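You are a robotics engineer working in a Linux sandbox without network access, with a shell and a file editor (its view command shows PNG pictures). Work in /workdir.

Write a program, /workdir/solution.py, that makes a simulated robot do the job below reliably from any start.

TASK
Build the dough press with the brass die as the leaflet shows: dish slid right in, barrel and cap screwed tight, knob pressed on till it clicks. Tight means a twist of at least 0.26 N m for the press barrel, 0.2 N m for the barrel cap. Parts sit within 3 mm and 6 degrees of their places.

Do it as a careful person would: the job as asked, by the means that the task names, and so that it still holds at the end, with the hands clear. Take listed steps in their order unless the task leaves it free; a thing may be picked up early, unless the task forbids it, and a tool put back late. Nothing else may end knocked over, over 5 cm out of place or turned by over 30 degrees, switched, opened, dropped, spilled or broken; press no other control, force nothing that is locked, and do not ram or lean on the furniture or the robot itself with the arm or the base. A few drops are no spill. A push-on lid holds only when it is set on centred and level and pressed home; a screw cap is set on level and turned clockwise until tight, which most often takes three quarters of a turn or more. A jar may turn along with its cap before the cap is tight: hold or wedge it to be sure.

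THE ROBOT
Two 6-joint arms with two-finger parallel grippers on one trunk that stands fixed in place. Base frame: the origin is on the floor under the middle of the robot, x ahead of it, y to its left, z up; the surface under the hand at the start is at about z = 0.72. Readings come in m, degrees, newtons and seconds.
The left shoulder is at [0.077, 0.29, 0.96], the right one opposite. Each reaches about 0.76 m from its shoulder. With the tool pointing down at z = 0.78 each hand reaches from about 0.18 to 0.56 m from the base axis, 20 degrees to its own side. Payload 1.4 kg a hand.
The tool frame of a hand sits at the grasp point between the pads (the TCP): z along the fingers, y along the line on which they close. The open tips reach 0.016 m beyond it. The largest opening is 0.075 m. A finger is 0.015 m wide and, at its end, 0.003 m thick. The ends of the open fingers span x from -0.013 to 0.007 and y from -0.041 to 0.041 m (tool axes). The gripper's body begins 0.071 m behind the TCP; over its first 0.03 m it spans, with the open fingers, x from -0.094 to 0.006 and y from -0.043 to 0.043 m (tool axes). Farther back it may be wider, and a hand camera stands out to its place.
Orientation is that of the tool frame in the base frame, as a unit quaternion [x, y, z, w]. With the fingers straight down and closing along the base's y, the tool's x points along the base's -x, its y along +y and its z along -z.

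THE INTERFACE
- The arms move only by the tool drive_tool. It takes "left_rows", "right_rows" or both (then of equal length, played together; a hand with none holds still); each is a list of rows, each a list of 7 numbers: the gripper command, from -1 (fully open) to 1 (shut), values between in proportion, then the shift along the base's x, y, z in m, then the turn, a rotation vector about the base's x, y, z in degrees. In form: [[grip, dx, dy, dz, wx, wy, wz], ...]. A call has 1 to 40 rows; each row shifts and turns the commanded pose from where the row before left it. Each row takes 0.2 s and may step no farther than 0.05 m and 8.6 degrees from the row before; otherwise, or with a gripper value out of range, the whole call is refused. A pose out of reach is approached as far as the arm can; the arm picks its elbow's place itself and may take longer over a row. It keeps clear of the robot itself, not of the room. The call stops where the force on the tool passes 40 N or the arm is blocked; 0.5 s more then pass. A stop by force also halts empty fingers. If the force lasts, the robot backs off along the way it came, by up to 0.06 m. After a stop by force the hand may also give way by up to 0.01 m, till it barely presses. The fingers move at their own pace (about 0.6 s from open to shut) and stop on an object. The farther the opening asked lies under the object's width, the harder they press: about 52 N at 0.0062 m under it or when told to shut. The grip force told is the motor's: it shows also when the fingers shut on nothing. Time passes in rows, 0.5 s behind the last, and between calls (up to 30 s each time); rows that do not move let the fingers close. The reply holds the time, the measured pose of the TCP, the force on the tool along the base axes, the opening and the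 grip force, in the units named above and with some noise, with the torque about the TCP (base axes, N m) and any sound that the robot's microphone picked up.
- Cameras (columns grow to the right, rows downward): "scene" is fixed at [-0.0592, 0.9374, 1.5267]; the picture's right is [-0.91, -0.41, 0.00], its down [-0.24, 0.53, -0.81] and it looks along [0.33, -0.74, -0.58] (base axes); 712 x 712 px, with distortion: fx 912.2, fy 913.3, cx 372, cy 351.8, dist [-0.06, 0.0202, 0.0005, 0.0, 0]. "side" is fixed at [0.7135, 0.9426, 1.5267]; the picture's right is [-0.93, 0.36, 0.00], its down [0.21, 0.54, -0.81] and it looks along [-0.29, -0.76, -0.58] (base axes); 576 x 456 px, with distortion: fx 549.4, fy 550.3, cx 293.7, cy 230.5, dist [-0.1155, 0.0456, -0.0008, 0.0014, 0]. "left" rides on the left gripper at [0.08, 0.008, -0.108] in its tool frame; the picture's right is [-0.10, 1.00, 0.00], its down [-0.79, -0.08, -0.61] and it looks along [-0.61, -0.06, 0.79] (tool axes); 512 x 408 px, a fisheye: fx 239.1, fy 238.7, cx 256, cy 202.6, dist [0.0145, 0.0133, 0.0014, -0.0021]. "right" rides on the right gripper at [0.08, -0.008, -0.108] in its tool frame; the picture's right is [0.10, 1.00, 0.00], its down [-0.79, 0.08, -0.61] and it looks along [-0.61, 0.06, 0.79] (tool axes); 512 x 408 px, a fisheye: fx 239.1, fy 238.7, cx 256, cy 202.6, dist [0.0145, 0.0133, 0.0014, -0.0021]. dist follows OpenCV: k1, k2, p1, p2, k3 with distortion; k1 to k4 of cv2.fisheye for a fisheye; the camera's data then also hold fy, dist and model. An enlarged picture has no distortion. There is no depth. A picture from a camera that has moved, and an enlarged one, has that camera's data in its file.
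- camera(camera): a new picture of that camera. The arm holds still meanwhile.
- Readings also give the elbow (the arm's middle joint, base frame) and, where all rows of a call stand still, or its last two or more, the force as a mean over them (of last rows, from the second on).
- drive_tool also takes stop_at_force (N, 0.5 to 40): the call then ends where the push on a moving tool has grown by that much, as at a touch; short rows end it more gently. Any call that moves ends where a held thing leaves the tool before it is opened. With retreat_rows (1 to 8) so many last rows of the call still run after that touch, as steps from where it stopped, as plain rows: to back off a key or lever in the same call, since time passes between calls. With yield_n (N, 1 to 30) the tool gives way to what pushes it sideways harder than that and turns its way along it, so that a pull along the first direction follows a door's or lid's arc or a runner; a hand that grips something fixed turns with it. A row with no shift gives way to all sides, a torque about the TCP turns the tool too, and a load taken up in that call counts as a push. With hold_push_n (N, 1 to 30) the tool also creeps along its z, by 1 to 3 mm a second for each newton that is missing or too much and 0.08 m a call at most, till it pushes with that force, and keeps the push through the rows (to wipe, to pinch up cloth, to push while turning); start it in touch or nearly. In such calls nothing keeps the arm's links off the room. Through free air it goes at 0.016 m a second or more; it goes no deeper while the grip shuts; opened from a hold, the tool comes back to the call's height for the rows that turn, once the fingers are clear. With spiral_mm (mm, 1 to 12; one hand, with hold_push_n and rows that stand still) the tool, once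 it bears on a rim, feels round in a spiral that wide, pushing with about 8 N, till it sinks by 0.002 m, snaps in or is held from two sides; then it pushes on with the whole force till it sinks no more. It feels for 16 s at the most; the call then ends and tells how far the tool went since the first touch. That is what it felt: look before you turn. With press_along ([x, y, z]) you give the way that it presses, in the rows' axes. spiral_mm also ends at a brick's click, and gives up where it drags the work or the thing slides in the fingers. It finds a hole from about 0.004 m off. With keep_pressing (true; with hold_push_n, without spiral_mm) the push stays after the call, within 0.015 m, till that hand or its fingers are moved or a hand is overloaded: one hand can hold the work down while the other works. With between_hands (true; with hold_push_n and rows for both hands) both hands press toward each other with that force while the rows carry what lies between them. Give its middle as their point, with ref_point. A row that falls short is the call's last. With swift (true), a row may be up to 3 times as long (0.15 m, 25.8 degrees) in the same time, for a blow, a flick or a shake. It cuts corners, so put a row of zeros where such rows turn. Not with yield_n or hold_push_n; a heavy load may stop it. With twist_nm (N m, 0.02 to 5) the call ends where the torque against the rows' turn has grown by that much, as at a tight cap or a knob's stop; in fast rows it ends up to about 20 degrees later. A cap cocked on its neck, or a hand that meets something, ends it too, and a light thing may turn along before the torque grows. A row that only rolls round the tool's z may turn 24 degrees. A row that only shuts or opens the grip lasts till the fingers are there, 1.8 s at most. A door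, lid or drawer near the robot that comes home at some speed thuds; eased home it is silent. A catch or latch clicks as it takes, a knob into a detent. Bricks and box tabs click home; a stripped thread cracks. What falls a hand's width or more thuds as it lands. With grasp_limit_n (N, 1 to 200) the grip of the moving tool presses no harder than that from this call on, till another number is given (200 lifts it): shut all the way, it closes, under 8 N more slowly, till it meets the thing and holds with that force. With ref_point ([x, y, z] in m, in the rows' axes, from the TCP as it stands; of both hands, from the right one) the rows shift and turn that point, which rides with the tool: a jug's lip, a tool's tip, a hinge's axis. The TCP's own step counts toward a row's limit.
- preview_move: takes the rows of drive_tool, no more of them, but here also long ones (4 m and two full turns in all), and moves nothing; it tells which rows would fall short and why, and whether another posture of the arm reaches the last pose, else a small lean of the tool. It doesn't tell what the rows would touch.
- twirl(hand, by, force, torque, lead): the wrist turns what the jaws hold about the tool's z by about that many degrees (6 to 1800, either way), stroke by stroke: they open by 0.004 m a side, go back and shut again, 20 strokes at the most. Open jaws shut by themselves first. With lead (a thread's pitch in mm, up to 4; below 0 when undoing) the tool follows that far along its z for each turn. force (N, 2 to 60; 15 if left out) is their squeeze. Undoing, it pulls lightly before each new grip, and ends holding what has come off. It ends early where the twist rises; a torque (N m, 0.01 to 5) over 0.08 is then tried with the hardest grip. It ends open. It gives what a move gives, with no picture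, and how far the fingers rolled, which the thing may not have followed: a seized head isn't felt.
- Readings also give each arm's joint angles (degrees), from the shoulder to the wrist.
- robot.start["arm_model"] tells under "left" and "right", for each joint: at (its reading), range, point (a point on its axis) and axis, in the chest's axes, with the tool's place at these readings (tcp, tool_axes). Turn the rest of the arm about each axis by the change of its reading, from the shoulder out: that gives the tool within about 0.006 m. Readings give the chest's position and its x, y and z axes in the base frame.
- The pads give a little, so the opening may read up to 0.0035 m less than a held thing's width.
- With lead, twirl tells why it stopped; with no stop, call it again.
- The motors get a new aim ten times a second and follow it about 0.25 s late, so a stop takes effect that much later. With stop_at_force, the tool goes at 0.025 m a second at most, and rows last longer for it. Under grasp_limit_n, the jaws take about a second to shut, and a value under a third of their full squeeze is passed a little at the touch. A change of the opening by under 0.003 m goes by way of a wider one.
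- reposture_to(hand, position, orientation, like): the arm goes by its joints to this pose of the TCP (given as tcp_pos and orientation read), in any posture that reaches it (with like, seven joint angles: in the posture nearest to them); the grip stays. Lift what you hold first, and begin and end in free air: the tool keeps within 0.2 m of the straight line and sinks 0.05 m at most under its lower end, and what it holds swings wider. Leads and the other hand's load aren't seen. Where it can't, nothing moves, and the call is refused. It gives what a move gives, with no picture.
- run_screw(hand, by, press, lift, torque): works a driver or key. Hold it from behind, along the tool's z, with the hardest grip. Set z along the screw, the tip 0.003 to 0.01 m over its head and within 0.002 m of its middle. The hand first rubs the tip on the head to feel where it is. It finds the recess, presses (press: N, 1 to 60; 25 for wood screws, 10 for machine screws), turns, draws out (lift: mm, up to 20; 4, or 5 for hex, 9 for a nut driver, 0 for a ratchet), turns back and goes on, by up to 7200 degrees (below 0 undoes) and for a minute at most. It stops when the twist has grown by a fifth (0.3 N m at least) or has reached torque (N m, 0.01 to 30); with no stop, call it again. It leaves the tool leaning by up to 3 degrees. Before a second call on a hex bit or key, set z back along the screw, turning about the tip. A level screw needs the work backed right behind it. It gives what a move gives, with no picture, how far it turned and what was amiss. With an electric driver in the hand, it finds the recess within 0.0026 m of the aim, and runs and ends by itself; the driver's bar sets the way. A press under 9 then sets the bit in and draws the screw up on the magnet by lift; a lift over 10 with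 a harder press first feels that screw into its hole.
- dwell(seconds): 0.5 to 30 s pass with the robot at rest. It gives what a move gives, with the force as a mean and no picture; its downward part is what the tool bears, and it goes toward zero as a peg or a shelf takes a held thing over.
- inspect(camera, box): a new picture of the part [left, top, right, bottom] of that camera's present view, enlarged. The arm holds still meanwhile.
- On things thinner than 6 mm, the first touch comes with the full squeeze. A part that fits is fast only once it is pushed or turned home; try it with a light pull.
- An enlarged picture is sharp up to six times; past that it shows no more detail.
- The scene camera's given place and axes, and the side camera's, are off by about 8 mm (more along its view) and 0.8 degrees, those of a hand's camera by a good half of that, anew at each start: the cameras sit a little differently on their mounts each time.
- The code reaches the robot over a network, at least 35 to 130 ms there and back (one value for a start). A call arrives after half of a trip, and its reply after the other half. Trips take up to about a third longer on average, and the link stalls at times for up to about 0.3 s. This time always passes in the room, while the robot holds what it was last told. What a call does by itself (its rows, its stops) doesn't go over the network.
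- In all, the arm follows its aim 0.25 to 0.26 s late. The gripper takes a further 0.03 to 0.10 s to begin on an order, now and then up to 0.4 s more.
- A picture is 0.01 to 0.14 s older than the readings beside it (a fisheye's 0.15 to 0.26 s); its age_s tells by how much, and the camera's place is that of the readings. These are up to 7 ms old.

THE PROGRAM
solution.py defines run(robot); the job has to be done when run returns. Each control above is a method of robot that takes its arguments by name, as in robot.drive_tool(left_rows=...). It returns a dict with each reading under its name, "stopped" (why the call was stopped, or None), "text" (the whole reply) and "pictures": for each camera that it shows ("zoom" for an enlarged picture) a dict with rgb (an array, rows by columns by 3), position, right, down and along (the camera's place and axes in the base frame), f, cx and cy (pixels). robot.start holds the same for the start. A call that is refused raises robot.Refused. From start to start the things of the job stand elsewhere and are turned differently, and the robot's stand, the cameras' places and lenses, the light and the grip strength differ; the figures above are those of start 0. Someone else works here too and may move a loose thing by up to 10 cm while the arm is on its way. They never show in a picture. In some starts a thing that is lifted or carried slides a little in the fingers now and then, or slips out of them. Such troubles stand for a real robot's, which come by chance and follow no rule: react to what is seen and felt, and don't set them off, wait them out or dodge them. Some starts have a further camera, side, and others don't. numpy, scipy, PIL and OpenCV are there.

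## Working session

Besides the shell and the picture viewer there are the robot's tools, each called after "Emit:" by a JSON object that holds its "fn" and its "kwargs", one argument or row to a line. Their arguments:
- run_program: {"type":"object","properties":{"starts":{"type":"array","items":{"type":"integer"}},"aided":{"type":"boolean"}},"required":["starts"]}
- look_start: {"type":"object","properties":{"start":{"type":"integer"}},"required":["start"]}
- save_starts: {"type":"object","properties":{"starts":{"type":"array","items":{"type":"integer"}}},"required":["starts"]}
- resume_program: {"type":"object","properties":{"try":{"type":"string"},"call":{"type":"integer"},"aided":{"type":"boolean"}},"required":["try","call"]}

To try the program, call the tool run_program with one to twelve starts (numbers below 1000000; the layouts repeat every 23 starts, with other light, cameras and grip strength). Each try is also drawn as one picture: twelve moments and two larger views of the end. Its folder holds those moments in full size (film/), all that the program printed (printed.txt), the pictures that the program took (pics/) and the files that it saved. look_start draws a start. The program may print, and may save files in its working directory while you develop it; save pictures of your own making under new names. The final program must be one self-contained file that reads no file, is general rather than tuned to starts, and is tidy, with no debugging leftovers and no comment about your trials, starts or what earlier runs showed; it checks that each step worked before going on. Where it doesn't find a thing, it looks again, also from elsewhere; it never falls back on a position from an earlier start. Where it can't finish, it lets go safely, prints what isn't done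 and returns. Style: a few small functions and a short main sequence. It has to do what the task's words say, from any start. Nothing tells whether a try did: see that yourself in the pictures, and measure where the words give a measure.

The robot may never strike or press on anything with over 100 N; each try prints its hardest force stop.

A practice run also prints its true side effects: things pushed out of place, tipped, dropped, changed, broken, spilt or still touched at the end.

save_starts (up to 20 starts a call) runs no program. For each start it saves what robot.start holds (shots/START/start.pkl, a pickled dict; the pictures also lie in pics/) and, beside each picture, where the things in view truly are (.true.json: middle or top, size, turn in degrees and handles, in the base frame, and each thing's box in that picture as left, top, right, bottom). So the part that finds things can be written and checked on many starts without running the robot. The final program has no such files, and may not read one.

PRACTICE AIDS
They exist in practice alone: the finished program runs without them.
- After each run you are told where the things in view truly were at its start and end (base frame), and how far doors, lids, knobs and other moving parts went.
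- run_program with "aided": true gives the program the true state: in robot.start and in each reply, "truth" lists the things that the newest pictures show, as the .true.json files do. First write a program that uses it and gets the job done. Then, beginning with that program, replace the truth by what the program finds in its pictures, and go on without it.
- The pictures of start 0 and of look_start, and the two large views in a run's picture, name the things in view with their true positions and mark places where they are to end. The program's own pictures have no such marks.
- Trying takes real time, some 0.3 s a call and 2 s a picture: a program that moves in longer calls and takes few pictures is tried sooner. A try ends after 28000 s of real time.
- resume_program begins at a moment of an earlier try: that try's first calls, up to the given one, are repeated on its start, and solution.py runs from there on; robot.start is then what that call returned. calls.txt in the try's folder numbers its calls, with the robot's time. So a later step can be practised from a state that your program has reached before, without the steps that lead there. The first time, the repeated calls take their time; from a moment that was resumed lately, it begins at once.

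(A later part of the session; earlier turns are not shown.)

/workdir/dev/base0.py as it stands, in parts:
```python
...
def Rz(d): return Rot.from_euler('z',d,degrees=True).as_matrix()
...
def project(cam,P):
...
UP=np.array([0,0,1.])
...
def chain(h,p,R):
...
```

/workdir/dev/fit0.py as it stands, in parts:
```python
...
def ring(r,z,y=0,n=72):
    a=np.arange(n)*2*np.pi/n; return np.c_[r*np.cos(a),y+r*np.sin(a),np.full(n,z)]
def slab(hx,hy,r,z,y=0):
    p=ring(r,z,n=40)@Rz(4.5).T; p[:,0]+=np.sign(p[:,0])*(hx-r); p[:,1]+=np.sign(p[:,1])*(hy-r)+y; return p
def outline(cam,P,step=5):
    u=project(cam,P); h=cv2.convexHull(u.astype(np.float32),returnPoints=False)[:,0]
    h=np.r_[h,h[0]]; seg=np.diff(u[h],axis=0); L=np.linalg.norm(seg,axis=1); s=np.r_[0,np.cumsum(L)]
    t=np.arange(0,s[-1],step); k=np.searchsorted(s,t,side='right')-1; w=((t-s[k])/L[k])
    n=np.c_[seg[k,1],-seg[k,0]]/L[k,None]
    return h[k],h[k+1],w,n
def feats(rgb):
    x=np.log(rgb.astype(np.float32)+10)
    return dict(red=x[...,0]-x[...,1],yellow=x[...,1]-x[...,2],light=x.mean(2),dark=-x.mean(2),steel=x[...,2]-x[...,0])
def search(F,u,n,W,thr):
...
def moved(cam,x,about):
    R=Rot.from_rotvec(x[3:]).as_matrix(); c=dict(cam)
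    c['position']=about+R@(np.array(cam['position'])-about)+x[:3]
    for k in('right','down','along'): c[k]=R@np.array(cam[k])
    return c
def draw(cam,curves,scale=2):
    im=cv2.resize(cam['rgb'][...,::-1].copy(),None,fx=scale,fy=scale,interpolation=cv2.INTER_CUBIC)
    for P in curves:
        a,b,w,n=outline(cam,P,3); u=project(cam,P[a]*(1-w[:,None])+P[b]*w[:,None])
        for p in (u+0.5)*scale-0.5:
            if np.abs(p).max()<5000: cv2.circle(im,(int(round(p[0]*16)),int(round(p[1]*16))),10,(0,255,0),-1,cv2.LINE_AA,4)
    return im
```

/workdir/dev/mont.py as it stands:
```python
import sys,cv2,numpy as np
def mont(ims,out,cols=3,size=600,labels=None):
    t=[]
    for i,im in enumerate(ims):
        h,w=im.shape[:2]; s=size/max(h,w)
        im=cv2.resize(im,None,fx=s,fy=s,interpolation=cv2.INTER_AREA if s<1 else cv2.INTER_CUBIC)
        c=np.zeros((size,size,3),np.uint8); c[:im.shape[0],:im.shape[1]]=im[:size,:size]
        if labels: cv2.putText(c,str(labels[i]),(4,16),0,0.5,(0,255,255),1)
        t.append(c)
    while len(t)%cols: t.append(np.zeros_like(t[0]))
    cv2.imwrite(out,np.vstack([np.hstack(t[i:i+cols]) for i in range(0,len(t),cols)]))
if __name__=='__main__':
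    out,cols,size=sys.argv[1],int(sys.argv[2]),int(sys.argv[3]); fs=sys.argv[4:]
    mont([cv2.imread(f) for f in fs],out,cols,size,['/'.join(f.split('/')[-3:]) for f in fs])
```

```bash
cd /workdir; cat > dev/posefit.py <<'E'
from fit0 import *
def stand_model():
    pr,ph,pe,yn,rn,rb,rh,zh1,zh0,cx,cy,zc,zb=np.array([14,12,2.5,5,25,16.9,33.4,75.2,62,21.5,72.2,73,81.5])/1e3
    plate=np.vstack([slab(.06-pe,.08-pe,pr-pe,0),slab(.06,.08,pr,pe),slab(.06,.08,pr,ph-pe),slab(.06-.3*pe,.08-.3*pe,pr-.3*pe,ph-.3*pe),slab(.06-pe,.08-pe,pr-pe,ph)])
    neck=np.vstack([ring(rn,zh1,yn),ring(rn,.084,yn)])
    col=np.vstack([slab(cx,.011,.003,.01,cy-.011),slab(cx,.011,.003,zc-.001,cy-.011)])
    head=np.vstack([ring(rh,zh1-.001,yn),ring(rh,zh0,yn)])
    return [(plate,'red',1),(neck,'red',-1),(col,'red',1),(head,'red',1),(ring(rb,zb,yn),'red',1)]
def fitcam(c,o,R):
    F=feats(c['rgb']); x=np.zeros(6); M=[(P@R.T+o,f,sg) for P,f,sg in stand_model()]
    for it,W in enumerate([70,50,40,30,20,12,8,5,3,3]):
        cm=moved(c,x,o); Ps=[];N=[];U=[]
        for m,(P,f,sg) in enumerate(M):
            if it<5 and m>1: continue
            a,b,w,n=outline(cm,P,4); Q=P[a]*(1-w[:,None])+P[b]*w[:,None]; u=project(cm,Q)
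            e,ok=search(sg*F[f],u,n,W,0.12); Ps.append(Q[ok]);N.append(n[ok]);U.append((u+e[:,None]*n)[ok])
        Ps,N,U=map(np.vstack,(Ps,N,U))
        s=least_squares(lambda z:np.r_[((project(moved(c,z,o),Ps)-U)*N).sum(1),z*[1,1,1,.2,.2,.2]*W*20*(W>10)],x,loss='cauchy',f_scale=W/6,x_scale=[1e-3]*3+[.01]*3,max_nfev=10); x=s.x
    return x,np.median(abs(s.fun)),len(Ps)
if __name__=='__main__':
  import glob
  out={}
  for d in sorted(glob.glob('runs/007_start*')):
    D=pickle.load(open(d+'/log.pkl','rb')); t=D['truth']['press stand']; o=np.array([*t['centre'][:2],0.72]); R=Rz(t['yaw']); rows=[]
    for l in D['log']:
        if l['tag']!='stand': continue
        x,m,n=fitcam(l['pic'],o,R); c={k:v for k,v in l['pic'].items() if k!='rgb'}
        rows.append(dict(h=l['cam'],x=x,m=m,n=n,cam=c,st=l['st'],o=o))
    out[d]=rows; print(d,[(round(r['m'],2),r['n']) for r in rows if r['m']>0.25 or r['n']<250])
  pickle.dump(out,open('dev/poses.pkl','wb'))
E
time python3 dev/posefit.py
cat > dev/errmodel.py <<'E'
from fit0 import *
np.set_printoptions(precision=2,suppress=True,linewidth=200)
A=pickle.load(open('dev/poses.pkl','rb'))
MOUNT={'left':([0.08,0.008,-0.1062],[-28.46,-31.34,91.82]),'right':([0.08,-0.008,-0.1077],[-30.57,-27.72,81.12])}
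def toolof(h,c):
    Rc=np.array([c['right'],c['down'],c['along']]).T; R=Rc@Rot.from_rotvec(MOUNT[h][1],degrees=True).as_matrix().T
    R=Rot.from_matrix(R).as_matrix(); return c['position']-R@MOUNT[h][0],R
def grav(P,Ax,p,R):
    # link masses at rough centres
    W=P[4]; cs=[(1.3,(P[1]+P[2])/2,1),(0.9,(P[2]+P[3])/2,2),(0.45,(P[3]+W)/2,3),(0.4,W+0.02*R[:,2],4),(0.6,W+0.07*R[:,2],5)]
    return np.array([sum(np.cross(c-P[j],[0,0,-9.81*m])@Ax[j] for m,c,k in cs if k>=j) for j in range(6)])
def design(rows,h,opts):
    J=[];Y=[];qprev=None
    for r in rows:
        p,R=toolof(h,r['cam']); q,D,P,Ax=chain(h,p,R); o=r['o']; at=p
        tw=lambda pt,a:np.r_[np.cross(a,at-pt),a]
        Jq=np.array([tw(P[j],Ax[j]) for j in range(6)]).T; cpos=r['cam']['position']
        cols=[Jq,np.array([np.r_[a,0,0,0] for a in R.T]+[tw(cpos,a) for a in R.T]).T]
        cols.append(np.array([np.r_[a,0,0,0] for a in np.eye(3)]+[tw(o,UP)]).T)
        g=grav(P,Ax,p,R)
        if 'g' in opts: cols.append((Jq*g)[:,1:])
        if 's' in opts: cols.append((Jq*np.tanh(g/0.05))[:,3:])
        if 'b' in opts: cols.append(Jq*(np.sign(q-qprev) if qprev is not None else 0))
        if 'k' in opts: cols.append(Jq*np.radians(q-[0,20,90,40,0,0]))
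        qprev=q
        if r['m']>0.25 or r['n']<200: continue
        J.append(np.hstack(cols)); Y.append(np.r_[r['x'][:3]+np.cross(r['x'][3:],at-o),r['x'][3:]])
    return np.array(J),np.array(Y)
if __name__=='__main__':
  for opts in['','g','s','b','k','gs','gsb','gsbk']:
    E=[]
    for d,rows in A.items():
        for h in('left','right'):
            J,Y=design([r for r in rows if r['h']==h],h,opts); w=np.array([1/.0005]*3+[1/.002]*3)
            n=J.shape[2]; pri=np.r_[[1/.03]*6,[1/.004]*3,[1/.008]*3,1/.0004,1/.0004,1/.0001,1/.005,[1/.02]*(n-16)]
            Jw=(J*w[:,None]).reshape(-1,n); x=np.linalg.solve(Jw.T@Jw+np.diag(pri**2),Jw.T@(Y*w).ravel()); e=Y-J@x; E.append(e)
            if opts in('gsb',): print(d[-7:],h[0],'off',np.degrees(x[:6]),'mount',x[6:9]*1e3,np.degrees(x[9:12]),'\n       rest',np.degrees(x[16:]),'rms',np.r_[e[:,:3].std(0)*1e3,np.degrees(e[:,3:].std(0))])
    E=np.vstack(E); print(repr(opts),'rms',E[:,:3].std(0)*1e3,np.degrees(E[:,3:].std(0)))
E
python3 dev/errmodel.py
```

```text
runs/007_start0 [(np.float64(0.4), 303), (np.float64(0.3), 349), (np.float64(0.41), 342), (np.float64(0.38), 385), (np.float64(0.35), 363), (np.float64(0.43), 201), (np.float64(0.2), 238), (np.float64(0.22), 205), (np.float64(0.37), 290), (np.float64(0.08), 173), (np.float64(0.26), 202), (np.float64(0.33), 389)]
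runs/007_start1 [(np.float64(0.14), 222), (np.float64(0.15), 207), (np.float64(0.25), 251), (np.float64(0.17), 222), (np.float64(0.15), 184), (np.float64(0.34), 322), (np.float64(0.16), 201), (np.float64(0.13), 205), (np.float64(0.16), 240), (np.float64(0.14), 139), (np.float64(0.26), 269), (np.float64(0.14), 161), (np.float64(0.29), 218), (np.float64(0.15), 204), (np.float64(0.22), 197), (np.float64(0.22), 183), (np.float64(0.25), 245)]
runs/007_start2 [(np.float64(0.26), 302), (np.float64(0.25), 310), (np.float64(0.41), 301), (np.float64(0.3), 305), (np.float64(0.28), 417), (np.float64(0.41), 383), (np.float64(0.34), 209), (np.float64(0.25), 313), (np.float64(0.2), 212), (np.float64(0.26), 217), (np.float64(0.25), 194)]
runs/007_start3 [(np.float64(0.09), 155), (np.float64(0.64), 171), (np.float64(0.3), 339), (np.float64(0.15), 141), (np.float64(0.15), 116), (np.float64(0.42), 227), (np.float64(0.07), 131), (np.float64(0.28), 272), (np.float64(0.21), 249), (np.float64(0.17), 156), (np.float64(0.06), 145), (np.float64(0.32), 323), (np.float64(0.26), 254), (np.float64(0.18), 244), (np.float64(0.21), 239), (np.float64(0.29), 269), (np.float64(0.29), 286), (np.float64(0.35), 286), (np.float64(0.13), 238), (np.float64(0.1), 141), (np.float64(0.17), 244), (np.float64(0.14), 243)]
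runs/007_start4 [(np.float64(0.33), 303), (np.float64(0.1), 167), (np.float64(0.09), 176), (np.float64(0.18), 224), (np.float64(0.33), 294), (np.float64(0.35), 275), (np.float64(0.22), 245), (np.float64(0.28), 302), (np.float64(0.28), 194), (np.float64(0.15), 243), (np.float64(0.42), 307), (np.float64(0.37), 281), (np.float64(0.37), 393), (np.float64(0.28), 325), (np.float64(0.26), 150)]
runs/007_start9 [(np.float64(0.36), 260), (np.float64(0.12), 235), (np.float64(0.15), 239), (np.float64(0.35), 398), (np.float64(0.27), 311), (np.float64(0.32), 285), (np.float64(0.34), 327), (np.float64(0.31), 322), (np.float64(0.17), 172), (np.float64(0.19), 237), (np.float64(0.17), 230), (np.float64(0.3), 125), (np.float64(0.36), 330), (np.float64(0.42), 215), (np.float64(0.36), 223), (np.float64(0.28), 150), (np.float64(0.25), 277), (np.float64(0.17), 160), (np.float64(0.39), 258)]
'' rms [1.31 2.45 2.48] [0.78 0.35 0.19]
'g' rms [1.29 2.49 2.23] [0.73 0.36 0.2 ]
's' rms [1.28 2.41 2.49] [0.77 0.35 0.19]
'b' rms [1.36 2.26 2.33] [0.73 0.36 0.2 ]
'k' rms [1.12 2.29 2.21] [0.73 0.35 0.22]
'gs' rms [1.27 2.46 2.23] [0.73 0.36 0.19]
_start0 l off [-0.19  0.72 -4.75  0.43 -2.35 -0.93] mount [-1.96  1.44 -6.08] [-0.64  0.45 -0.11] 
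       rest [ 0.    0.97 -0.87  0.22  0.    0.5  -0.38  0.   -0.08  0.13  0.18  0.12  0.09  0.07] rms [0.36 0.62 0.68 0.14 0.09 0.11]
_start0 r off [-0.36 -1.51 -0.22  2.44 -0.81 -1.95] mount [-5.84 -0.   -1.69] [ 0.03  0.08 -0.13] 
       rest [ 0.06  0.98 -1.4  -2.48 -0.   -5.73  0.42 -0.   -0.22  0.23  0.29  0.23  0.08  0.13] rms [2.25 3.42 2.43 1.14 0.22 0.34]
_start1 l off [-0.88 -1.58  2.69 -1.08 -0.86  1.28] mount [-1.07 -0.57 -0.06] [-0.53 -0.71  0.11] 
       rest [ 0.1  -0.44  0.72  1.15  0.   -0.12 -0.1   0.    0.    0.1   0.05  0.08 -0.02  0.02] rms [0.74 1.12 1.07 0.16 0.17 0.21]
_start1 r off [ 0.62 -1.91  2.41 -1.5   0.76  4.77] mount [ 2.74 -2.05 -9.25] [ 0.62 -0.59  0.39] 
       rest [ 0.09 -0.01  0.61 -0.77  0.   -0.66  0.43  0.   -0.19 -0.24 -0.45 -0.33 -0.07 -0.06] rms [1.22 0.99 1.51 0.25 0.18 0.11]
_start2 l off [-0.89  1.73 -3.14  0.5  -2.88  3.64] mount [-5.76  2.04 -8.34] [-0.    0.23  0.19] 
       rest [-0.06  0.71 -1.95 -0.66 -0.   -0.03 -0.33 -0.   -0.17 -0.06  0.19  0.18  0.12  0.24] rms [1.02 1.13 1.08 0.38 0.31 0.21]
_start2 r off [ 1.36 -5.75  6.34 -0.77  0.51 -0.84] mount [ 4.73 -8.91  0.2 ] [-1.3  -0.33  0.18] 
       rest [ 0.22 -0.4   0.57  0.75 -0.   -3.52  0.43 -0.   -0.28 -0.4  -0.78 -0.63  0.38 -0.06] rms [2.03 5.74 5.32 1.83 0.68 0.21]
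_start3 l off [-0.72 -2.66  7.69 -2.1   0.47 -1.33] mount [-2.03 -2.07  2.76] [ 0.03 -0.03 -0.04] 
       rest [ 0.1  -1.2   1.41  1.64  0.   -1.28 -0.21  0.    0.2   0.06  0.21  0.26 -0.05  0.02] rms [1.37 1.45 1.3  0.08 0.38 0.21]
_start3 r off [ 0.36 -0.66  0.1  -0.52  1.59  3.33] mount [3.1  1.97 1.04] [ 0.3  -0.96  0.18] 
       rest [ 0.05  0.26 -0.06  2.11  0.   -0.2   0.1   0.    0.13 -0.04  0.04  0.05 -0.35 -0.22] rms [1.49 1.18 2.31 0.26 0.83 0.24]
_start4 l off [ 0.1   1.16 -2.38  2.05 -1.62 -0.51] mount [0.2  0.86 3.88] [ 0.18 -0.63 -0.06] 
       rest [-0.01  0.19  0.28 -0.7   0.    0.91  0.28  0.   -0.11  0.03  0.11  0.07  0.06  0.  ] rms [0.64 0.84 0.39 0.18 0.08 0.07]
_start4 r off [ 2.19 -4.11  4.75 -1.77  5.11  2.42] mount [ 6.74 -1.38  3.88] [ 0.64 -0.75  0.2 ] 
       rest [ 0.23 -0.71  0.89  1.57 -0.   -0.79  0.05 -0.    0.03 -0.18 -0.02 -0.03 -0.15  0.11] rms [0.84 0.91 0.62 0.14 0.16 0.17]
_start9 l off [-0.82 -1.37  1.   -0.44 -1.82 -2.35] mount [-0.63  4.01  1.55] [ 0.16 -0.28 -0.28] 
       rest [ 0.09 -0.09  0.22 -1.21 -0.   -0.2   0.08 -0.   -0.02  0.01  0.02 -0.01  0.04  0.01] rms [0.43 0.68 0.91 0.16 0.18 0.11]
_start9 r off [ 1.07 -3.86 -0.18 -2.07  1.32 -3.2 ] mount [ 6.04 10.99 -3.58] [ 0.45  0.54 -0.55] 
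       rest [ 0.27  0.09  1.52 -0.48  0.   -0.92 -0.37  0.    0.12  0.    0.1  -0.05  0.06 -0.21] rms [0.76 0.95 0.5  0.19 0.08 0.16]
'gsb' rms [1.26 2.29 2.11] [0.7  0.36 0.2 ]
'gsbk' rms [1.19 1.9  2.04] [0.68 0.34 0.22]
real	0m33.467s
user	0m30.809s
sys	0m0.704s
```

```bash
cd /workdir; cat > dev/t.py <<'E'
from posefit import *
import errmodel as em
A=em.A; ims=[];lab=[]
for d,rows in A.items():
    D=pickle.load(open(d+'/log.pkl','rb')); L=[l for l in D['log'] if l['tag']=='stand']; t=D['truth']['press stand']; R=Rz(t['yaw'])
    for l,r in zip(L,rows):
        if r['m']>0.37 and len(ims)<16 or (d[-1]=='2' and r['h']=='right' and r['n']<300 and len(ims)<16):
            ims.append(draw(moved(l['pic'],r['x'],r['o']),[P@R.T+r['o'] for P,_,_ in stand_model()])); lab.append(f"{d[-6:]} {r['h']} {r['m']:.2f} {r['n']} {np.degrees(r['x'][3:]).round(1)}")
mont(ims,'v/a.png',4,480,lab)
E
python3 dev/t.py
```

```text
(no output)
```

View /workdir/v/a.png

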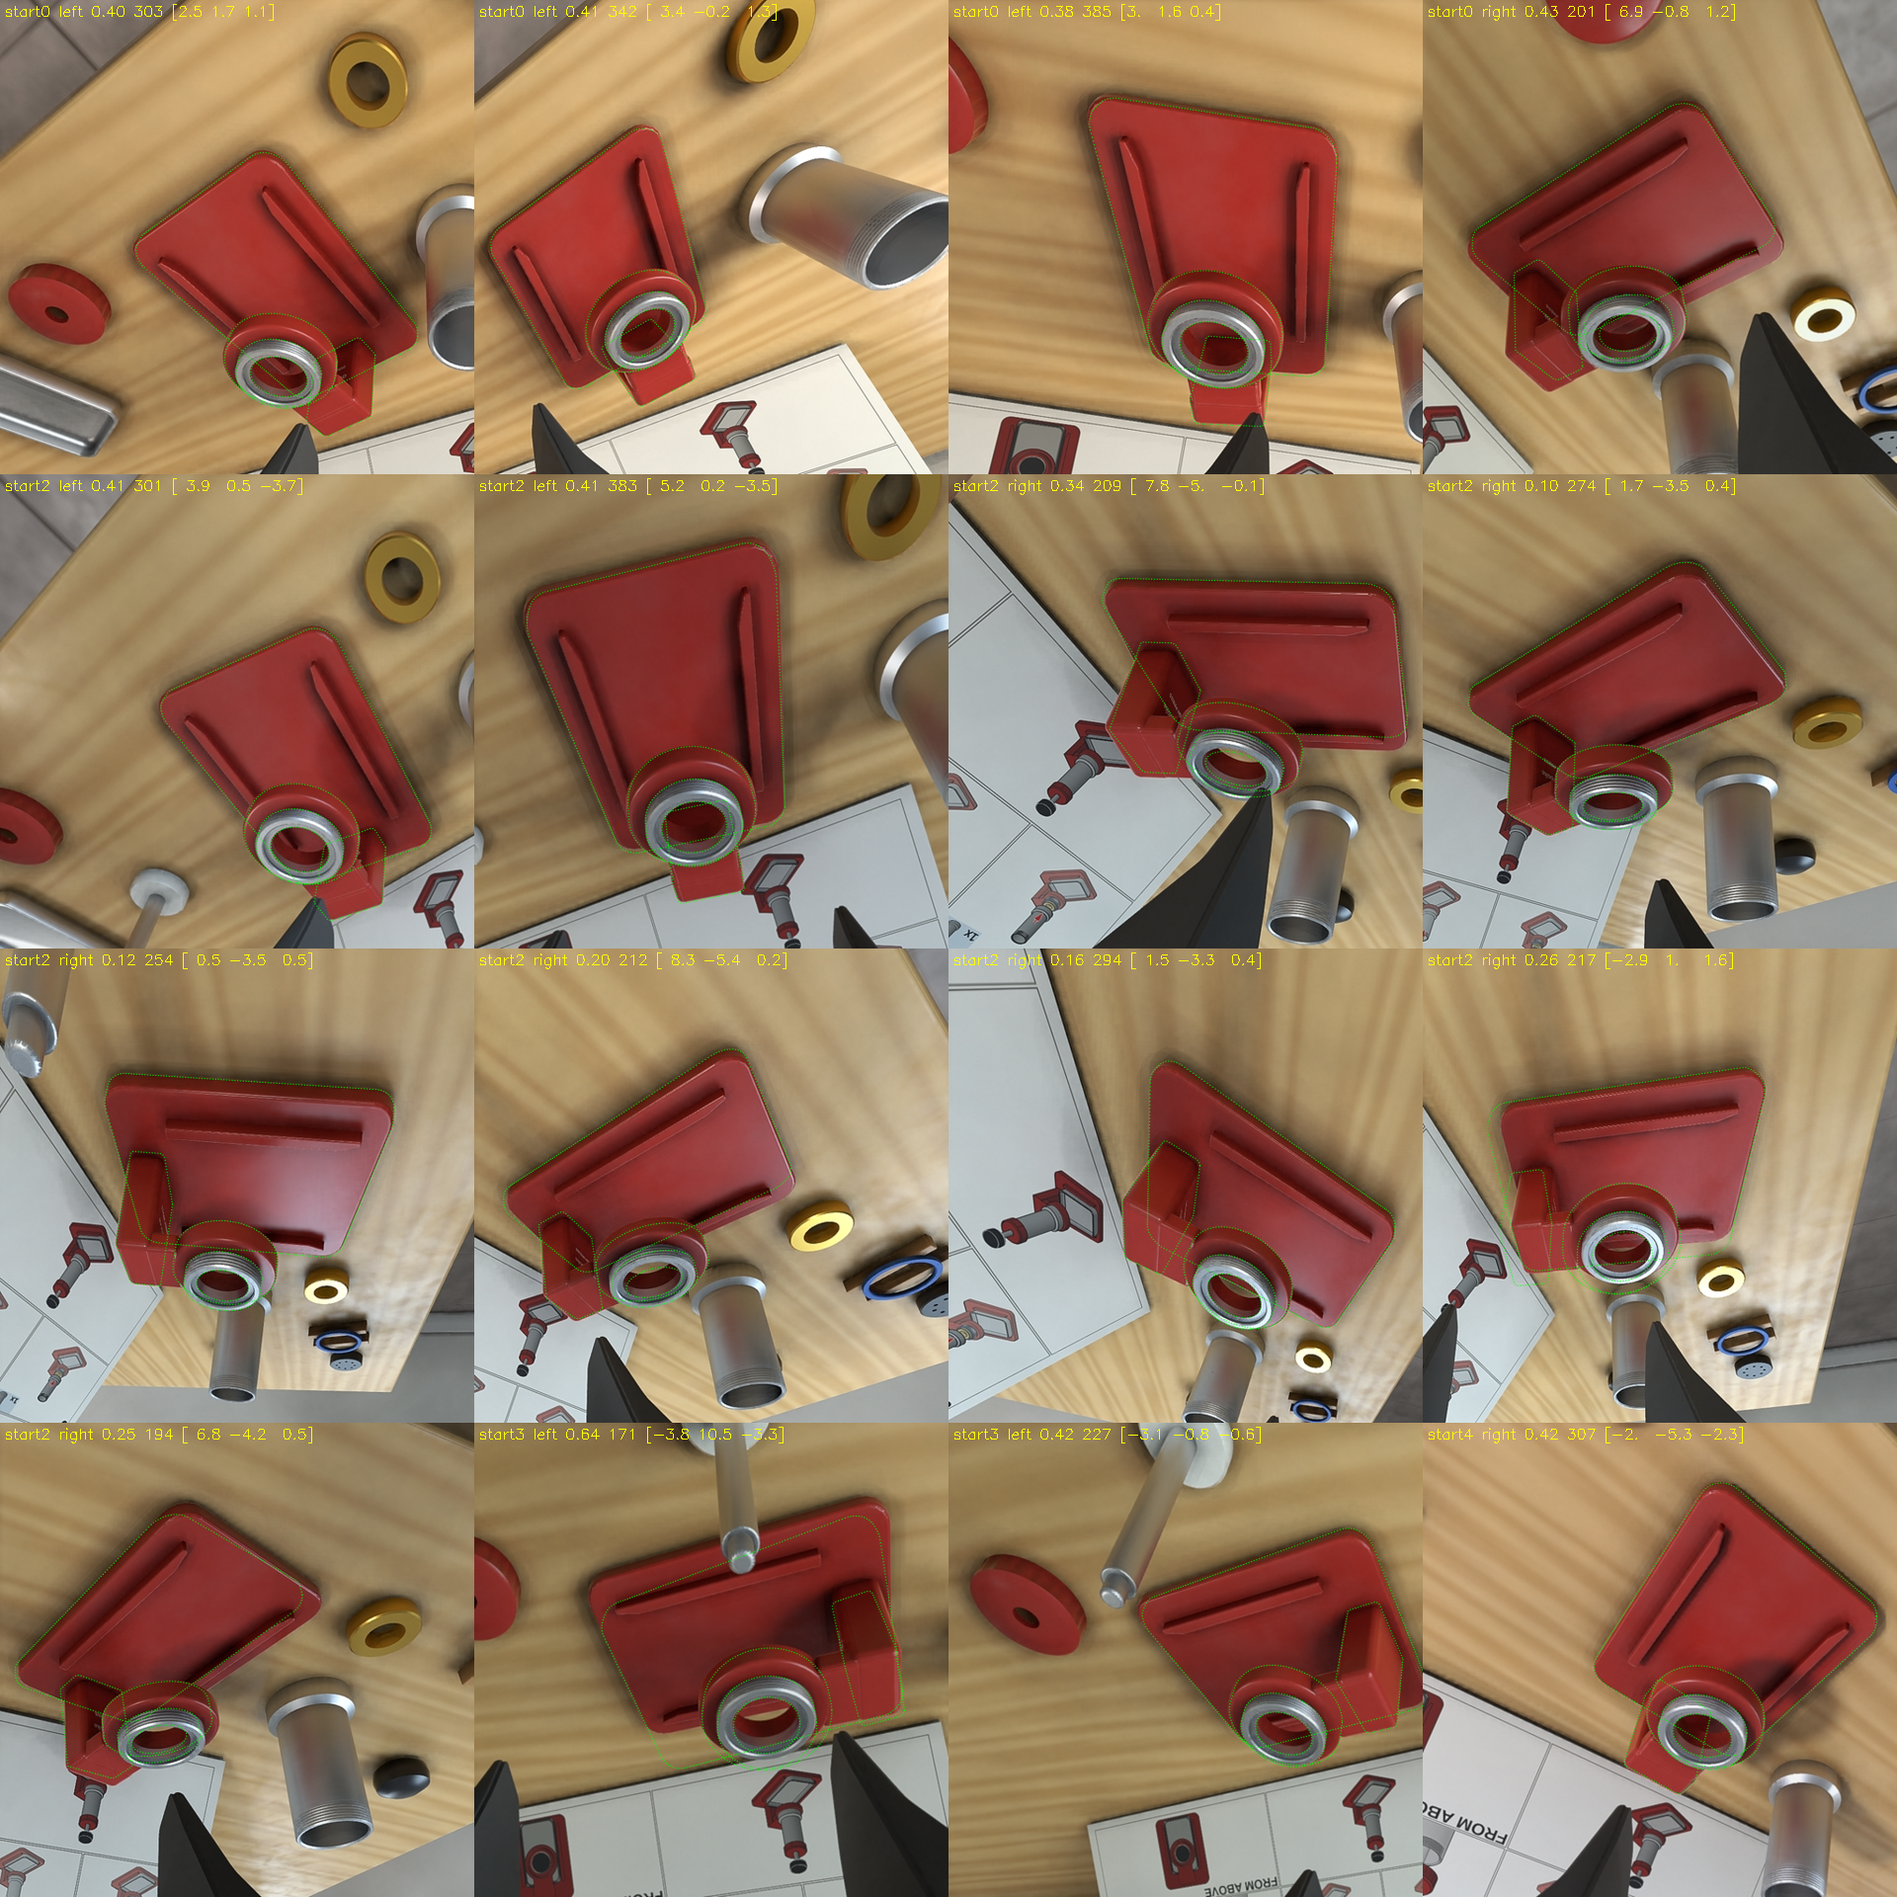

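```bash
cd /workdir; cat > dev/vis.py <<'E'
import cv2
import numpy as np
from scipy.ndimage import gaussian_filter1d, map_coordinates
from scipy.spatial.transform import Rotation

def turn(v): return Rotation.from_rotvec(v).as_matrix()
def frame(p=(0,0,0),R=np.eye(3)):
    T=np.eye(4); T[:3,:3]=R; T[:3,3]=p; return T
def apply(T,P): return P@T[:3,:3].T+T[:3,3]
def nudged(T,x): return frame(T[:3,3]+x[:3],turn(x[3:])@T[:3,:3])
def gap(T,T0): return np.r_[T[:3,3]-T0[:3,3],Rotation.from_matrix(T[:3,:3]@T0[:3,:3].T).as_rotvec()]
def ramp(x,lo,hi): return np.clip((x-lo)/(hi-lo),0,1)
def lathe(*profile,y=0):
    a=np.radians(np.arange(2.5,360,5))
    return np.vstack([np.c_[r*np.cos(a),y+r*np.sin(a),np.full(len(a),z)] for r,z in profile])/1000
def slab(hx,hy,*profile,y=0):
    P=lathe(*profile); P[:,:2]+=np.sign(P[:,:2])*[hx/1000,hy/1000]; return P+[0,y/1000,0]

class View:
    def __init__(s,pic,wood,T=None):
        s.pic=pic; s.rgb=pic['rgb'].astype(np.float32)
        s.T=frame(pic['position'],Rotation.from_matrix(np.c_[pic['right'],pic['down'],pic['along']]).as_matrix()) if T is None else T
        x=np.log(cv2.GaussianBlur(s.rgb,(0,0),0.7)+4)-np.log(wood+4)
        a,b,l=x[...,0]-x[...,1],x[...,1]-x[...,2],x.mean(2)
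        red=ramp(a,0.2,0.45)*ramp(b,0.35,0.1)
        s.maps=dict(red=red,plain=1-red,grey=ramp(b,-0.12,-0.35)*ramp(a,0.1,-0.08),blue=ramp(a+b,-1.0,-1.4),brass=ramp(b-a,0.12,0.4),dark=ramp(x[...,0],-0.5,-1.0))
    def project(s,P):
        q=(P-s.T[:3,3])@s.T[:3,:3]; p=s.pic
        if p.get('model')=='fisheye':
            r=np.hypot(q[...,0],q[...,1])+1e-9; t=np.arctan2(r,q[...,2]); g=t*np.polyval([*p['dist'][::-1],1],t*t)/r
        else: g=1/np.maximum(q[...,2],1e-3)
        return q[...,:2]*g[...,None]*[p['f'],p.get('fy',p['f'])]+[p['cx'],p['cy']]
def sample(im,u,fill=np.nan):
    return cv2.remap(im,u.astype(np.float32),None,cv2.INTER_LINEAR,borderMode=cv2.BORDER_CONSTANT,borderValue=(fill,)*3)
def outline(view,T,P,step=4):
    u=view.project(apply(T,P)); k=cv2.convexHull(u.astype(np.float32),returnPoints=False)[:,0]; k=np.r_[k,k[0]]
    seg=np.diff(u[k],axis=0); L=np.linalg.norm(seg,axis=1); s=np.r_[0,np.cumsum(L)]
    t=np.arange(0,s[-1],max(step,s[-1]/400)); i=np.searchsorted(s,t,side='right')-1; w=((t-s[i])/L[i])[:,None]
    Q=P[k[i]]*(1-w)+P[k[i+1]]*w
    return Q,view.project(apply(T,Q)),seg[i][:,::-1]*[1,-1]/L[i,None]
def edge_scores(view,colour,u,n,reach):
    s=np.arange(-reach-4,reach+4.1,0.5); q=u[:,None]+s[:,None]*n[:,None]
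    m=sample(view.maps[colour],q); c=sample(view.rgb,q)
    stepv=-gaussian_filter1d(m,3,axis=1,order=1,truncate=2.6)*7.5
    g=np.linalg.norm(gaussian_filter1d(c,1.5,axis=1,order=1),axis=2)
    return s[8:-8],np.nan_to_num(np.clip(stepv,0,None)*g/(g+15))[:,8:-8]
def fit(view,shape,T0,sigma,reach=40,debug=None):
    T=T0.copy(); sigma=np.asarray(sigma,float)
    # coarse shift
    pts=[(c,*outline(view,T,P,8)[1:]) for P,c in shape]
    g=np.arange(-reach,reach+1,2.); S=np.stack(np.meshgrid(g,g),-1).reshape(-1,2); score=0
    for c,u,n in pts:
        m=cv2.GaussianBlur(view.maps[c],(0,0),2.5)
        score=score+np.nan_to_num(sample(m,S[:,None]+u-5*n)-sample(m,S[:,None]+u+5*n)).clip(0).sum(1)
    shift=S[np.argmax(score)]; d=(T[:3,3]-view.T[:3,3])@view.T[:3,2]
    T[:3,3]+=view.T[:3,:2]@shift*d/view.pic['f']
    for W in (24,16,12,8,6,4,3,3):
        Q,N,U,G=[],[],[],[]; total=0
        for P,c in shape:
            q,u,n=outline(view,T,P); s,e=edge_scores(view,c,u,n,W); total+=len(q)
            i=np.clip((e*(1-0.5*(s/W)**2)).argmax(1),1,len(s)-2); a,b,cc=(e[np.arange(len(e)),i+k] for k in(-1,0,1))
            off=s[i]+0.5*np.clip(0.5*(a-cc)/np.minimum(a-2*b+cc,-1e-9),-1,1); ok=b>0.06
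            Q.append(q[ok]);N.append(n[ok]);U.append((u+off[:,None]*n)[ok]);G.append(np.minimum(b[ok]/0.25,1))
        Q,N,U,G=map(np.concatenate,(Q,N,U,G))
        res=lambda T:((view.project(apply(T,Q))-U)*N).sum(1)
        for k in range(5):
            r=res(T); J=np.array([res(nudged(T,1e-5*e))-r for e in np.eye(6)]).T/1e-5
            sc=max(W/8,0.4); w=G/(1+(r/(sc*(3 if k==0 else 1)))**2)/(4*sc)**2
            H=(J.T*w)@J+np.diag(sigma**-2)
            T=nudged(T,-np.linalg.solve(H,(J.T*w)@r+gap(T,T0)/sigma**2))
    r=res(T)
    if debug is not None: debug.update(U=U,r=r,H=H,G=G)
    return T,np.sum(abs(r)<1)/total,H
def draw(view,shape,T,dbg=None,scale=2):
    im=cv2.resize(view.pic['rgb'][...,::-1].copy(),None,fx=scale,fy=scale,interpolation=cv2.INTER_CUBIC)
    def dot(p,col,r):
        p=(p+0.5)*scale-0.5
        if np.abs(p).max()<5000: cv2.circle(im,(int(round(p[0]*16)),int(round(p[1]*16))),r,col,-1,cv2.LINE_AA,4)
    for P,c in shape:
        for p in outline(view,T,P,5)[1]: dot(p,(0,255,0),12)
    if dbg:
        for p,r in zip(dbg['U'],dbg['r']): dot(p,(255,255,0) if abs(r)<1 else (255,0,255),18)
    return im
STAND=[(slab(46,66,(11.5,0),(14,2.5),(14,9.5),(13.3,11.3),(11.5,12)),'red'),(lathe((25,75.2),(25,84),y=5),'plain'),
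       (slab(18.5,8,(3,10),(3,72),y=61.2),'red'),(lathe((33.4,62),(33.4,74.2),y=5),'red'),(lathe((16.9,81.5),y=5),'red')]
def woodof(rgb):
    x=rgb.reshape(-1,3).astype(np.float32); l=np.log(x+4); a,b=l[:,0]-l[:,1],l[:,1]-l[:,2]
    k=(a>0.05)&(a<0.45)&(b>0.28)&(b<0.9)&(x[:,0]>70)
    return np.median(x[k],0)
E
cat > dev/posefit.py <<'E'
import sys,glob,pickle; sys.path.insert(0,'/workdir/dev')
from vis import *
from mont import mont
from base0 import Rz
out={}; ims=[];lab=[]
for d in sorted(glob.glob('runs/007_start*')):
    D=pickle.load(open(d+'/log.pkl','rb')); t=D['truth']['press stand']; o=np.array([*t['centre'][:2],0.72]); T0=frame(o,Rz(t['yaw'])); rows=[]
    wood={h:woodof(cv2.imread(f'{d}/pics/000_{h}.png')[...,::-1]) for h in('left','right')}; print(d,wood)
    for l in D['log']:
        if l['tag']!='stand': continue
        v=View(l['pic'],wood[l['cam']]); dbg={}
        # prior: rotation about the camera
        T,q,H=fit(v,STAND,T0,[.02,.02,.02,.06,.06,.06],80,dbg)
        C=T0@np.linalg.inv(T); x=np.r_[apply(C,o)-o,Rotation.from_matrix(C[:3,:3]).as_rotvec()]
        m=np.median(abs(dbg['r']))
        rows.append(dict(h=l['cam'],x=x,m=0 if q>0.3 else 1,n=300,q=q,med=m,cam={k:v for k,v in l['pic'].items() if k!='rgb'},st=l['st'],o=o,T=T,Tc=v.T))
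        if (q<0.33 or m>0.4) and len(ims)<12: ims.append(draw(v,STAND,T,dbg)); lab.append(f'{d[-6:]} {q:.2f} {m:.2f}')
    out[d]=rows; print(np.round([r['q'] for r in rows],2)); print(np.round([r['med'] for r in rows],2))
pickle.dump(out,open('dev/poses.pkl','wb'))
if ims: mont(ims,'v/a.png',4,480,lab)
E
time python3 dev/posefit.py;  python3 dev/errmodel.py
```

```text
runs/007_start0 {'left': array([182., 147.,  97.], dtype=float32), 'right': array([182., 150.,  98.], dtype=float32)}
[0.57 0.65 0.51 0.67 0.58 0.68 0.65 0.61 0.53 0.6  0.66 0.63 0.54 0.69
 0.58 0.66 0.48 0.53 0.48 0.55 0.5  0.49 0.49 0.59 0.65 0.57 0.59 0.47
 0.47 0.52 0.52 0.69]
[0.15 0.16 0.19 0.19 0.16 0.11 0.27 0.16 0.2  0.16 0.21 0.25 0.2  0.2
 0.2  0.2  0.2  0.21 0.25 0.28 0.18 0.21 0.2  0.17 0.16 0.2  0.16 0.16
 0.18 0.19 0.2  0.22]
runs/007_start1 {'left': array([183., 147.,  93.], dtype=float32), 'right': array([178., 142.,  90.], dtype=float32)}
[0.51 0.54 0.48 0.54 0.58 0.45 0.45 0.5  0.57 0.63 0.46 0.52 0.54 0.5
 0.52 0.45 0.47 0.55 0.38 0.49 0.38 0.42 0.41 0.42 0.42 0.44 0.51 0.4
 0.49 0.42 0.53 0.27]
[0.19 0.21 0.15 0.23 0.26 0.22 0.19 0.22 0.27 0.29 0.23 0.28 0.25 0.28
 0.19 0.25 0.33 0.38 0.48 0.38 0.25 0.31 0.37 0.23 0.26 0.21 0.27 0.25
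 0.27 0.28 0.38 0.56]
runs/007_start2 {'left': array([157., 133.,  93.], dtype=float32), 'right': array([176., 147., 102.], dtype=float32)}
[0.58 0.63 0.53 0.6  0.67 0.58 0.52 0.64 0.62 0.68 0.54 0.67 0.56 0.55
 0.66 0.68 0.55 0.53 0.6  0.54 0.56 0.58 0.43 0.52 0.51 0.69 0.55 0.52
 0.57 0.46 0.53 0.52]
[0.22 0.24 0.28 0.21 0.19 0.23 0.31 0.34 0.25 0.29 0.17 0.26 0.28 0.29
 0.26 0.3  0.16 0.17 0.21 0.18 0.18 0.16 0.18 0.15 0.21 0.25 0.22 0.24
 0.17 0.15 0.18 0.18]
runs/007_start3 {'left': array([165., 142.,  96.], dtype=float32), 'right': array([140., 114.,  74.], dtype=float32)}
[0.55 0.46 0.52 0.46 0.61 0.54 0.55 0.46 0.48 0.6  0.49 0.51 0.49 0.58
 0.45 0.55 0.39 0.52 0.47 0.5  0.44 0.47 0.48 0.52 0.51 0.5  0.49 0.51
 0.36 0.47 0.49 0.5 ]
[0.19 0.38 0.31 0.22 0.24 0.11 0.38 0.24 0.16 0.18 0.21 0.34 0.21 0.28
 0.34 0.21 0.48 0.31 0.33 0.27 0.23 0.29 0.29 0.3  0.31 0.32 0.34 0.19
 0.5  0.3  0.26 0.36]
runs/007_start4 {'left': array([156., 124.,  86.], dtype=float32), 'right': array([147., 118.,  83.], dtype=float32)}
[0.57 0.57 0.49 0.52 0.31 0.5  0.52 0.52 0.56 0.55 0.5  0.6  0.55 0.54
 0.59 0.51 0.59 0.52 0.58 0.58 0.53 0.59 0.5  0.57 0.53 0.6  0.67 0.61
 0.42 0.52 0.56 0.52]
[0.25 0.24 0.29 0.34 0.56 0.38 0.29 0.28 0.28 0.25 0.25 0.28 0.22 0.29
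 0.2  0.24 0.2  0.19 0.21 0.17 0.22 0.27 0.33 0.28 0.16 0.22 0.28 0.18
 0.28 0.19 0.32 0.3 ]
runs/007_start9 {'left': array([188., 156., 101.], dtype=float32), 'right': array([155., 127.,  82.], dtype=float32)}
[0.63 0.43 0.59 0.53 0.66 0.54 0.46 0.57 0.49 0.6  0.56 0.59 0.62 0.56
 0.61 0.46 0.56 0.47 0.45 0.47 0.55 0.6  0.43 0.5  0.61 0.42 0.49 0.57
 0.58 0.5  0.45 0.54]
[0.2  0.26 0.21 0.28 0.36 0.21 0.26 0.3  0.32 0.23 0.27 0.21 0.28 0.2
 0.44 0.28 0.28 0.22 0.23 0.27 0.48 0.29 0.4  0.44 0.38 0.54 0.19 0.32
 0.29 0.2  0.24 0.25]
'' rms [0.93 1.42 1.53] [0.35 0.16 0.17]
'g' rms [0.95 1.48 0.98] [0.33 0.2  0.17]
's' rms [0.9  1.41 1.53] [0.35 0.16 0.17]
'b' rms [0.9  1.38 1.38] [0.34 0.18 0.15]
'k' rms [0.83 1.29 1.06] [0.33 0.2  0.21]
'gs' rms [0.94 1.48 0.98] [0.33 0.19 0.17]
_start0 l off [-0.17  0.6  -4.04  0.34 -2.3  -0.85] mount [-1.01  1.47 -5.08] [-0.62  0.38 -0.1 ] 
       rest [ 0.01  0.8  -0.56  0.25 -0.    0.72 -0.34 -0.   -0.1   0.11  0.19  0.15  0.06  0.07] rms [0.5  0.68 0.48 0.18 0.09 0.12]
_start0 r off [-0.27 -0.83  2.15  0.65 -0.65 -1.96] mount [-2.96  0.44  8.78] [ 0.11  0.01 -0.15] 
       rest [ 0.06 -0.22  0.03  0.41 -0.   -0.95  0.11 -0.   -0.11  0.07  0.01 -0.07  0.01  0.12] rms [0.71 0.6  1.26 0.22 0.17 0.12]
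_start1 l off [-0.86 -1.82  2.49 -0.85 -0.93  1.39] mount [-1.91 -0.18  0.53] [-0.37 -0.82  0.1 ] 
       rest [ 0.13 -0.36  0.79  1.23  0.   -0.51 -0.01  0.   -0.03  0.05 -0.    0.01  0.03  0.06] rms [0.57 1.01 0.86 0.14 0.12 0.16]
_start1 r off [ 0.13 -2.03  2.14 -0.98  0.74  3.48] mount [ 3.3  -0.7  -2.38] [ 0.03 -0.51  0.26] 
       rest [ 0.13 -0.24  1.3  -0.01  0.   -0.25  0.09  0.   -0.07  0.12  0.17  0.17  0.    0.05] rms [1.06 0.97 1.07 0.25 0.19 0.12]
_start2 l off [-0.89  1.7  -4.45  1.23 -2.83  3.79] mount [-2.8   3.38 -3.12] [ 0.17 -0.12  0.17] 
       rest [-0.03  0.71 -1.05 -0.16 -0.    0.22 -0.28 -0.   -0.13  0.09  0.23  0.15 -0.03  0.18] rms [0.78 0.7  1.07 0.23 0.14 0.17]
_start2 r off [ 1.22 -3.03  6.66 -2.35  0.34 -0.25] mount [ 8.38 -0.74 -3.49] [ 0.07 -0.45 -0.01] 
       rest [ 0.14 -0.98  1.45  0.96 -0.   -1.04  0.13 -0.   -0.05  0.06  0.02  0.01  0.06  0.05] rms [1.12 1.22 0.77 0.21 0.2  0.11]
_start3 l off [-0.8  -2.52  5.77 -1.79  0.49 -1.37] mount [-3.32 -2.07  2.08] [ 0.08 -0.27 -0.04] 
       rest [ 0.15 -0.89  1.33  1.02  0.   -1.64  0.07  0.    0.07  0.01  0.08  0.12 -0.05  0.01] rms [1.39 1.42 1.2  0.12 0.25 0.15]
_start3 r off [ 0.15 -1.36 -0.97 -0.55  1.29  2.99] mount [4.1  1.82 4.97] [ 0.26 -0.47  0.15] 
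       rest [ 0.11  0.32  0.55  0.63  0.    0.24  0.05  0.   -0.05 -0.02 -0.01  0.05 -0.   -0.  ] rms [0.43 0.55 0.81 0.14 0.09 0.12]
_start4 l off [ 0.77  3.32 -2.03  2.16 -1.13  0.46] mount [ 1.44 -0.97  2.03] [ 0.5  -0.88  0.06] 
       rest [-0.2   0.02  0.09 -1.8  -0.    0.97  0.28 -0.   -0.11  0.   -0.01  0.05  0.1  -0.08] rms [0.74 3.54 0.76 0.88 0.35 0.22]
_start4 r off [ 2.04 -2.59  2.2  -1.81  4.88  2.12] mount [ 4.55 -1.96  0.92] [ 0.52 -0.89  0.2 ] 
       rest [ 0.15 -0.26  0.47  1.05 -0.   -0.81  0.02 -0.   -0.02 -0.12 -0.02  0.03 -0.03  0.09] rms [1.11 1.24 0.91 0.28 0.25 0.17]
_start9 l off [-0.82 -1.07  0.14 -0.52 -1.94 -2.47] mount [-0.62  3.56  1.66] [ 0.25 -0.42 -0.28] 
       rest [ 0.08  0.07  0.26 -0.6  -0.   -0.23  0.02 -0.   -0.04  0.01  0.02  0.01  0.02  0.04] rms [0.63 0.77 0.52 0.18 0.12 0.1 ]
_start9 r off [ 2.02 -2.69  5.72 -2.38  1.37 -3.38] mount [ 5.98  4.8  -6.32] [ 0.43 -0.25 -0.39] 
       rest [ 0.14 -0.91  0.85  1.62  0.   -1.11 -0.21  0.    0.04 -0.03 -0.02 -0.02 -0.02  0.01] rms [0.97 1.67 1.08 0.26 0.21 0.19]
'gsb' rms [0.9  1.44 0.93] [0.32 0.2  0.15]
'gsbk' rms [0.71 1.23 0.93] [0.32 0.18 0.18]
real	0m28.743s
user	0m29.093s
sys	0m1.033s
```

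```bash
cd /workdir; sed -i "s/T=T,Tc=v.T/T=T,Tc=v.T,H=H,T0=T0/" dev/posefit.py; python3 dev/posefit.py >/dev/null; cat > dev/errmodel2.py <<'E'
from errmodel import *
from vis import frame,apply,nudged,gap,turn
def true_cam(h,r,x,qprev,opts):
    p,R=toolof(h,r['cam']); q,D,P,Ax=chain(h,p,R); g=grav(P,Ax,p,R)
    dq=x[:6]+x[16:22]*g+x[22:28]*np.tanh(g/0.03)+x[28:34]*(np.sign(q-qprev) if qprev is not None else 0)+x[34:40]*np.radians(q-[0,20,90,40,0,0])
    Tc=r['Tc'].copy(); Tc=Tc@frame(x[6:9],turn(x[9:12]))
    for j in range(5,-1,-1):
        Q=turn(Ax[j]*dq[j]); Tc=frame(P[j]-Q@P[j],Q)@Tc
    return Tc,q
def resid(rows,h,x,opts,raw=False):
    out=[];qp=None
    for r in rows:
        Tc,qp=true_cam(h,r,x,qp,opts); S=nudged(r['T0'],np.r_[x[12:15],0,0,x[15]])
        if r['q']<0.35: continue
        e=gap(r['Tc']@np.linalg.inv(Tc)@S,r['T'])
        if raw: out.append(np.r_[(e[:3]+np.cross(e[3:],[0,0,.085]))*1e3,np.degrees(e[3:])])
        else:
            C=np.linalg.inv(r['H'])*4+np.diag([.0003]*3+[.0005]*3)**2
            out.append(np.linalg.solve(np.linalg.cholesky(C),e))
    return np.array(out)
for opts in['','g','gs','gb','gk','gsb']:
    E=[];X=[];cost=0
    for d,rows in A.items():
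        for h in('left','right'):
            rr=[r for r in rows if r['h']==h]
            sg=np.r_[[.04]*6,[.004]*3,[.008]*3,.0004,.0004,.0001,.005,[.01 if 'g' in opts else 1e-7]*6,[.005 if 's' in opts else 1e-7]*6,[.003 if 'b' in opts else 1e-7]*6,[.02 if 'k' in opts else 1e-7]*6]
            x=np.zeros(40)
            for it in range(3):
                f=resid(rr,h,x,opts).ravel(); J=np.array([resid(rr,h,x+1e-6*e,opts).ravel()-f if sg[i]>1e-6 else 0*f for i,e in enumerate(np.eye(40))]).T/1e-6
                x=x-np.linalg.solve(J.T@J+np.diag(sg**-2),J.T@f+x/sg**2)
            E.append(resid(rr,h,x,opts,True)); X.append(x); cost+=(f**2).sum()
    E=np.vstack(E); X=np.array(X); print(repr(opts),'cost',round(cost),'rms at neck',E.std(0))
    if opts in('g','gsb'):
        print(' off',np.degrees(X[:,:6].mean(0)),np.degrees(X[:,:6].std(0)),'\n mount',X[:,6:9].mean(0)*1e3,X[:,6:9].std(0)*1e3,np.degrees(X[:,9:12].mean(0)),np.degrees(X[:,9:12].std(0)))
        for k,n in((16,'g'),(22,'s'),(28,'b')): print(' ',n,np.degrees(X[:,k:k+6].mean(0)),np.degrees(X[:,k:k+6].std(0)))
E
time python3 dev/errmodel2.py
```

```text
'' cost 3379 rms at neck [0.91 1.03 1.24 0.4  0.23 0.18]
'g' cost 2638 rms at neck [0.88 1.   0.88 0.3  0.24 0.17]
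 off [ 0.13 -1.25  0.66 -0.85 -0.1   0.31] [0.91 1.45 1.71 2.14 1.88 2.46] 
 mount [ 1.28 -1.15 -0.6 ] [1.92 2.42 4.91] [-0.32 -0.06 -0.08] [0.24 0.31 0.28]
  g [0.   0.08 0.02 0.07 0.19 0.  ] [0.   0.07 0.21 0.26 0.85 0.  ]
  s [0. 0. 0. 0. 0. 0.] [0. 0. 0. 0. 0. 0.]
  b [0. 0. 0. 0. 0. 0.] [0. 0. 0. 0. 0. 0.]
'gs' cost 2535 rms at neck [0.85 0.98 0.87 0.31 0.24 0.17]
'gb' cost 1723 rms at neck [0.7  0.81 0.8  0.27 0.24 0.17]
'gk' cost 1872 rms at neck [0.67 0.78 0.74 0.3  0.28 0.21]
'gsb' cost 1658 rms at neck [0.69 0.79 0.79 0.27 0.25 0.17]
 off [ 0.16 -0.99  0.35 -0.98 -0.09  0.32] [0.93 1.7  1.72 2.06 1.91 2.46] 
 mount [ 1.19 -0.44 -1.02] [1.89 2.56 4.56] [-0.34 -0.08 -0.08] [0.29 0.31 0.25]
  g [0.   0.07 0.08 0.02 0.32 0.  ] [0.   0.08 0.22 0.34 0.63 0.  ]
  s [ 0.   -0.02  0.01  0.03  0.01  0.  ] [0.   0.03 0.03 0.15 0.11 0.  ]
  b [-0.09  0.04  0.04  0.04  0.02  0.04] [0.08 0.04 0.06 0.07 0.06 0.09]
real	1m25.146s
user	1m24.531s
sys	0m0.068s
```

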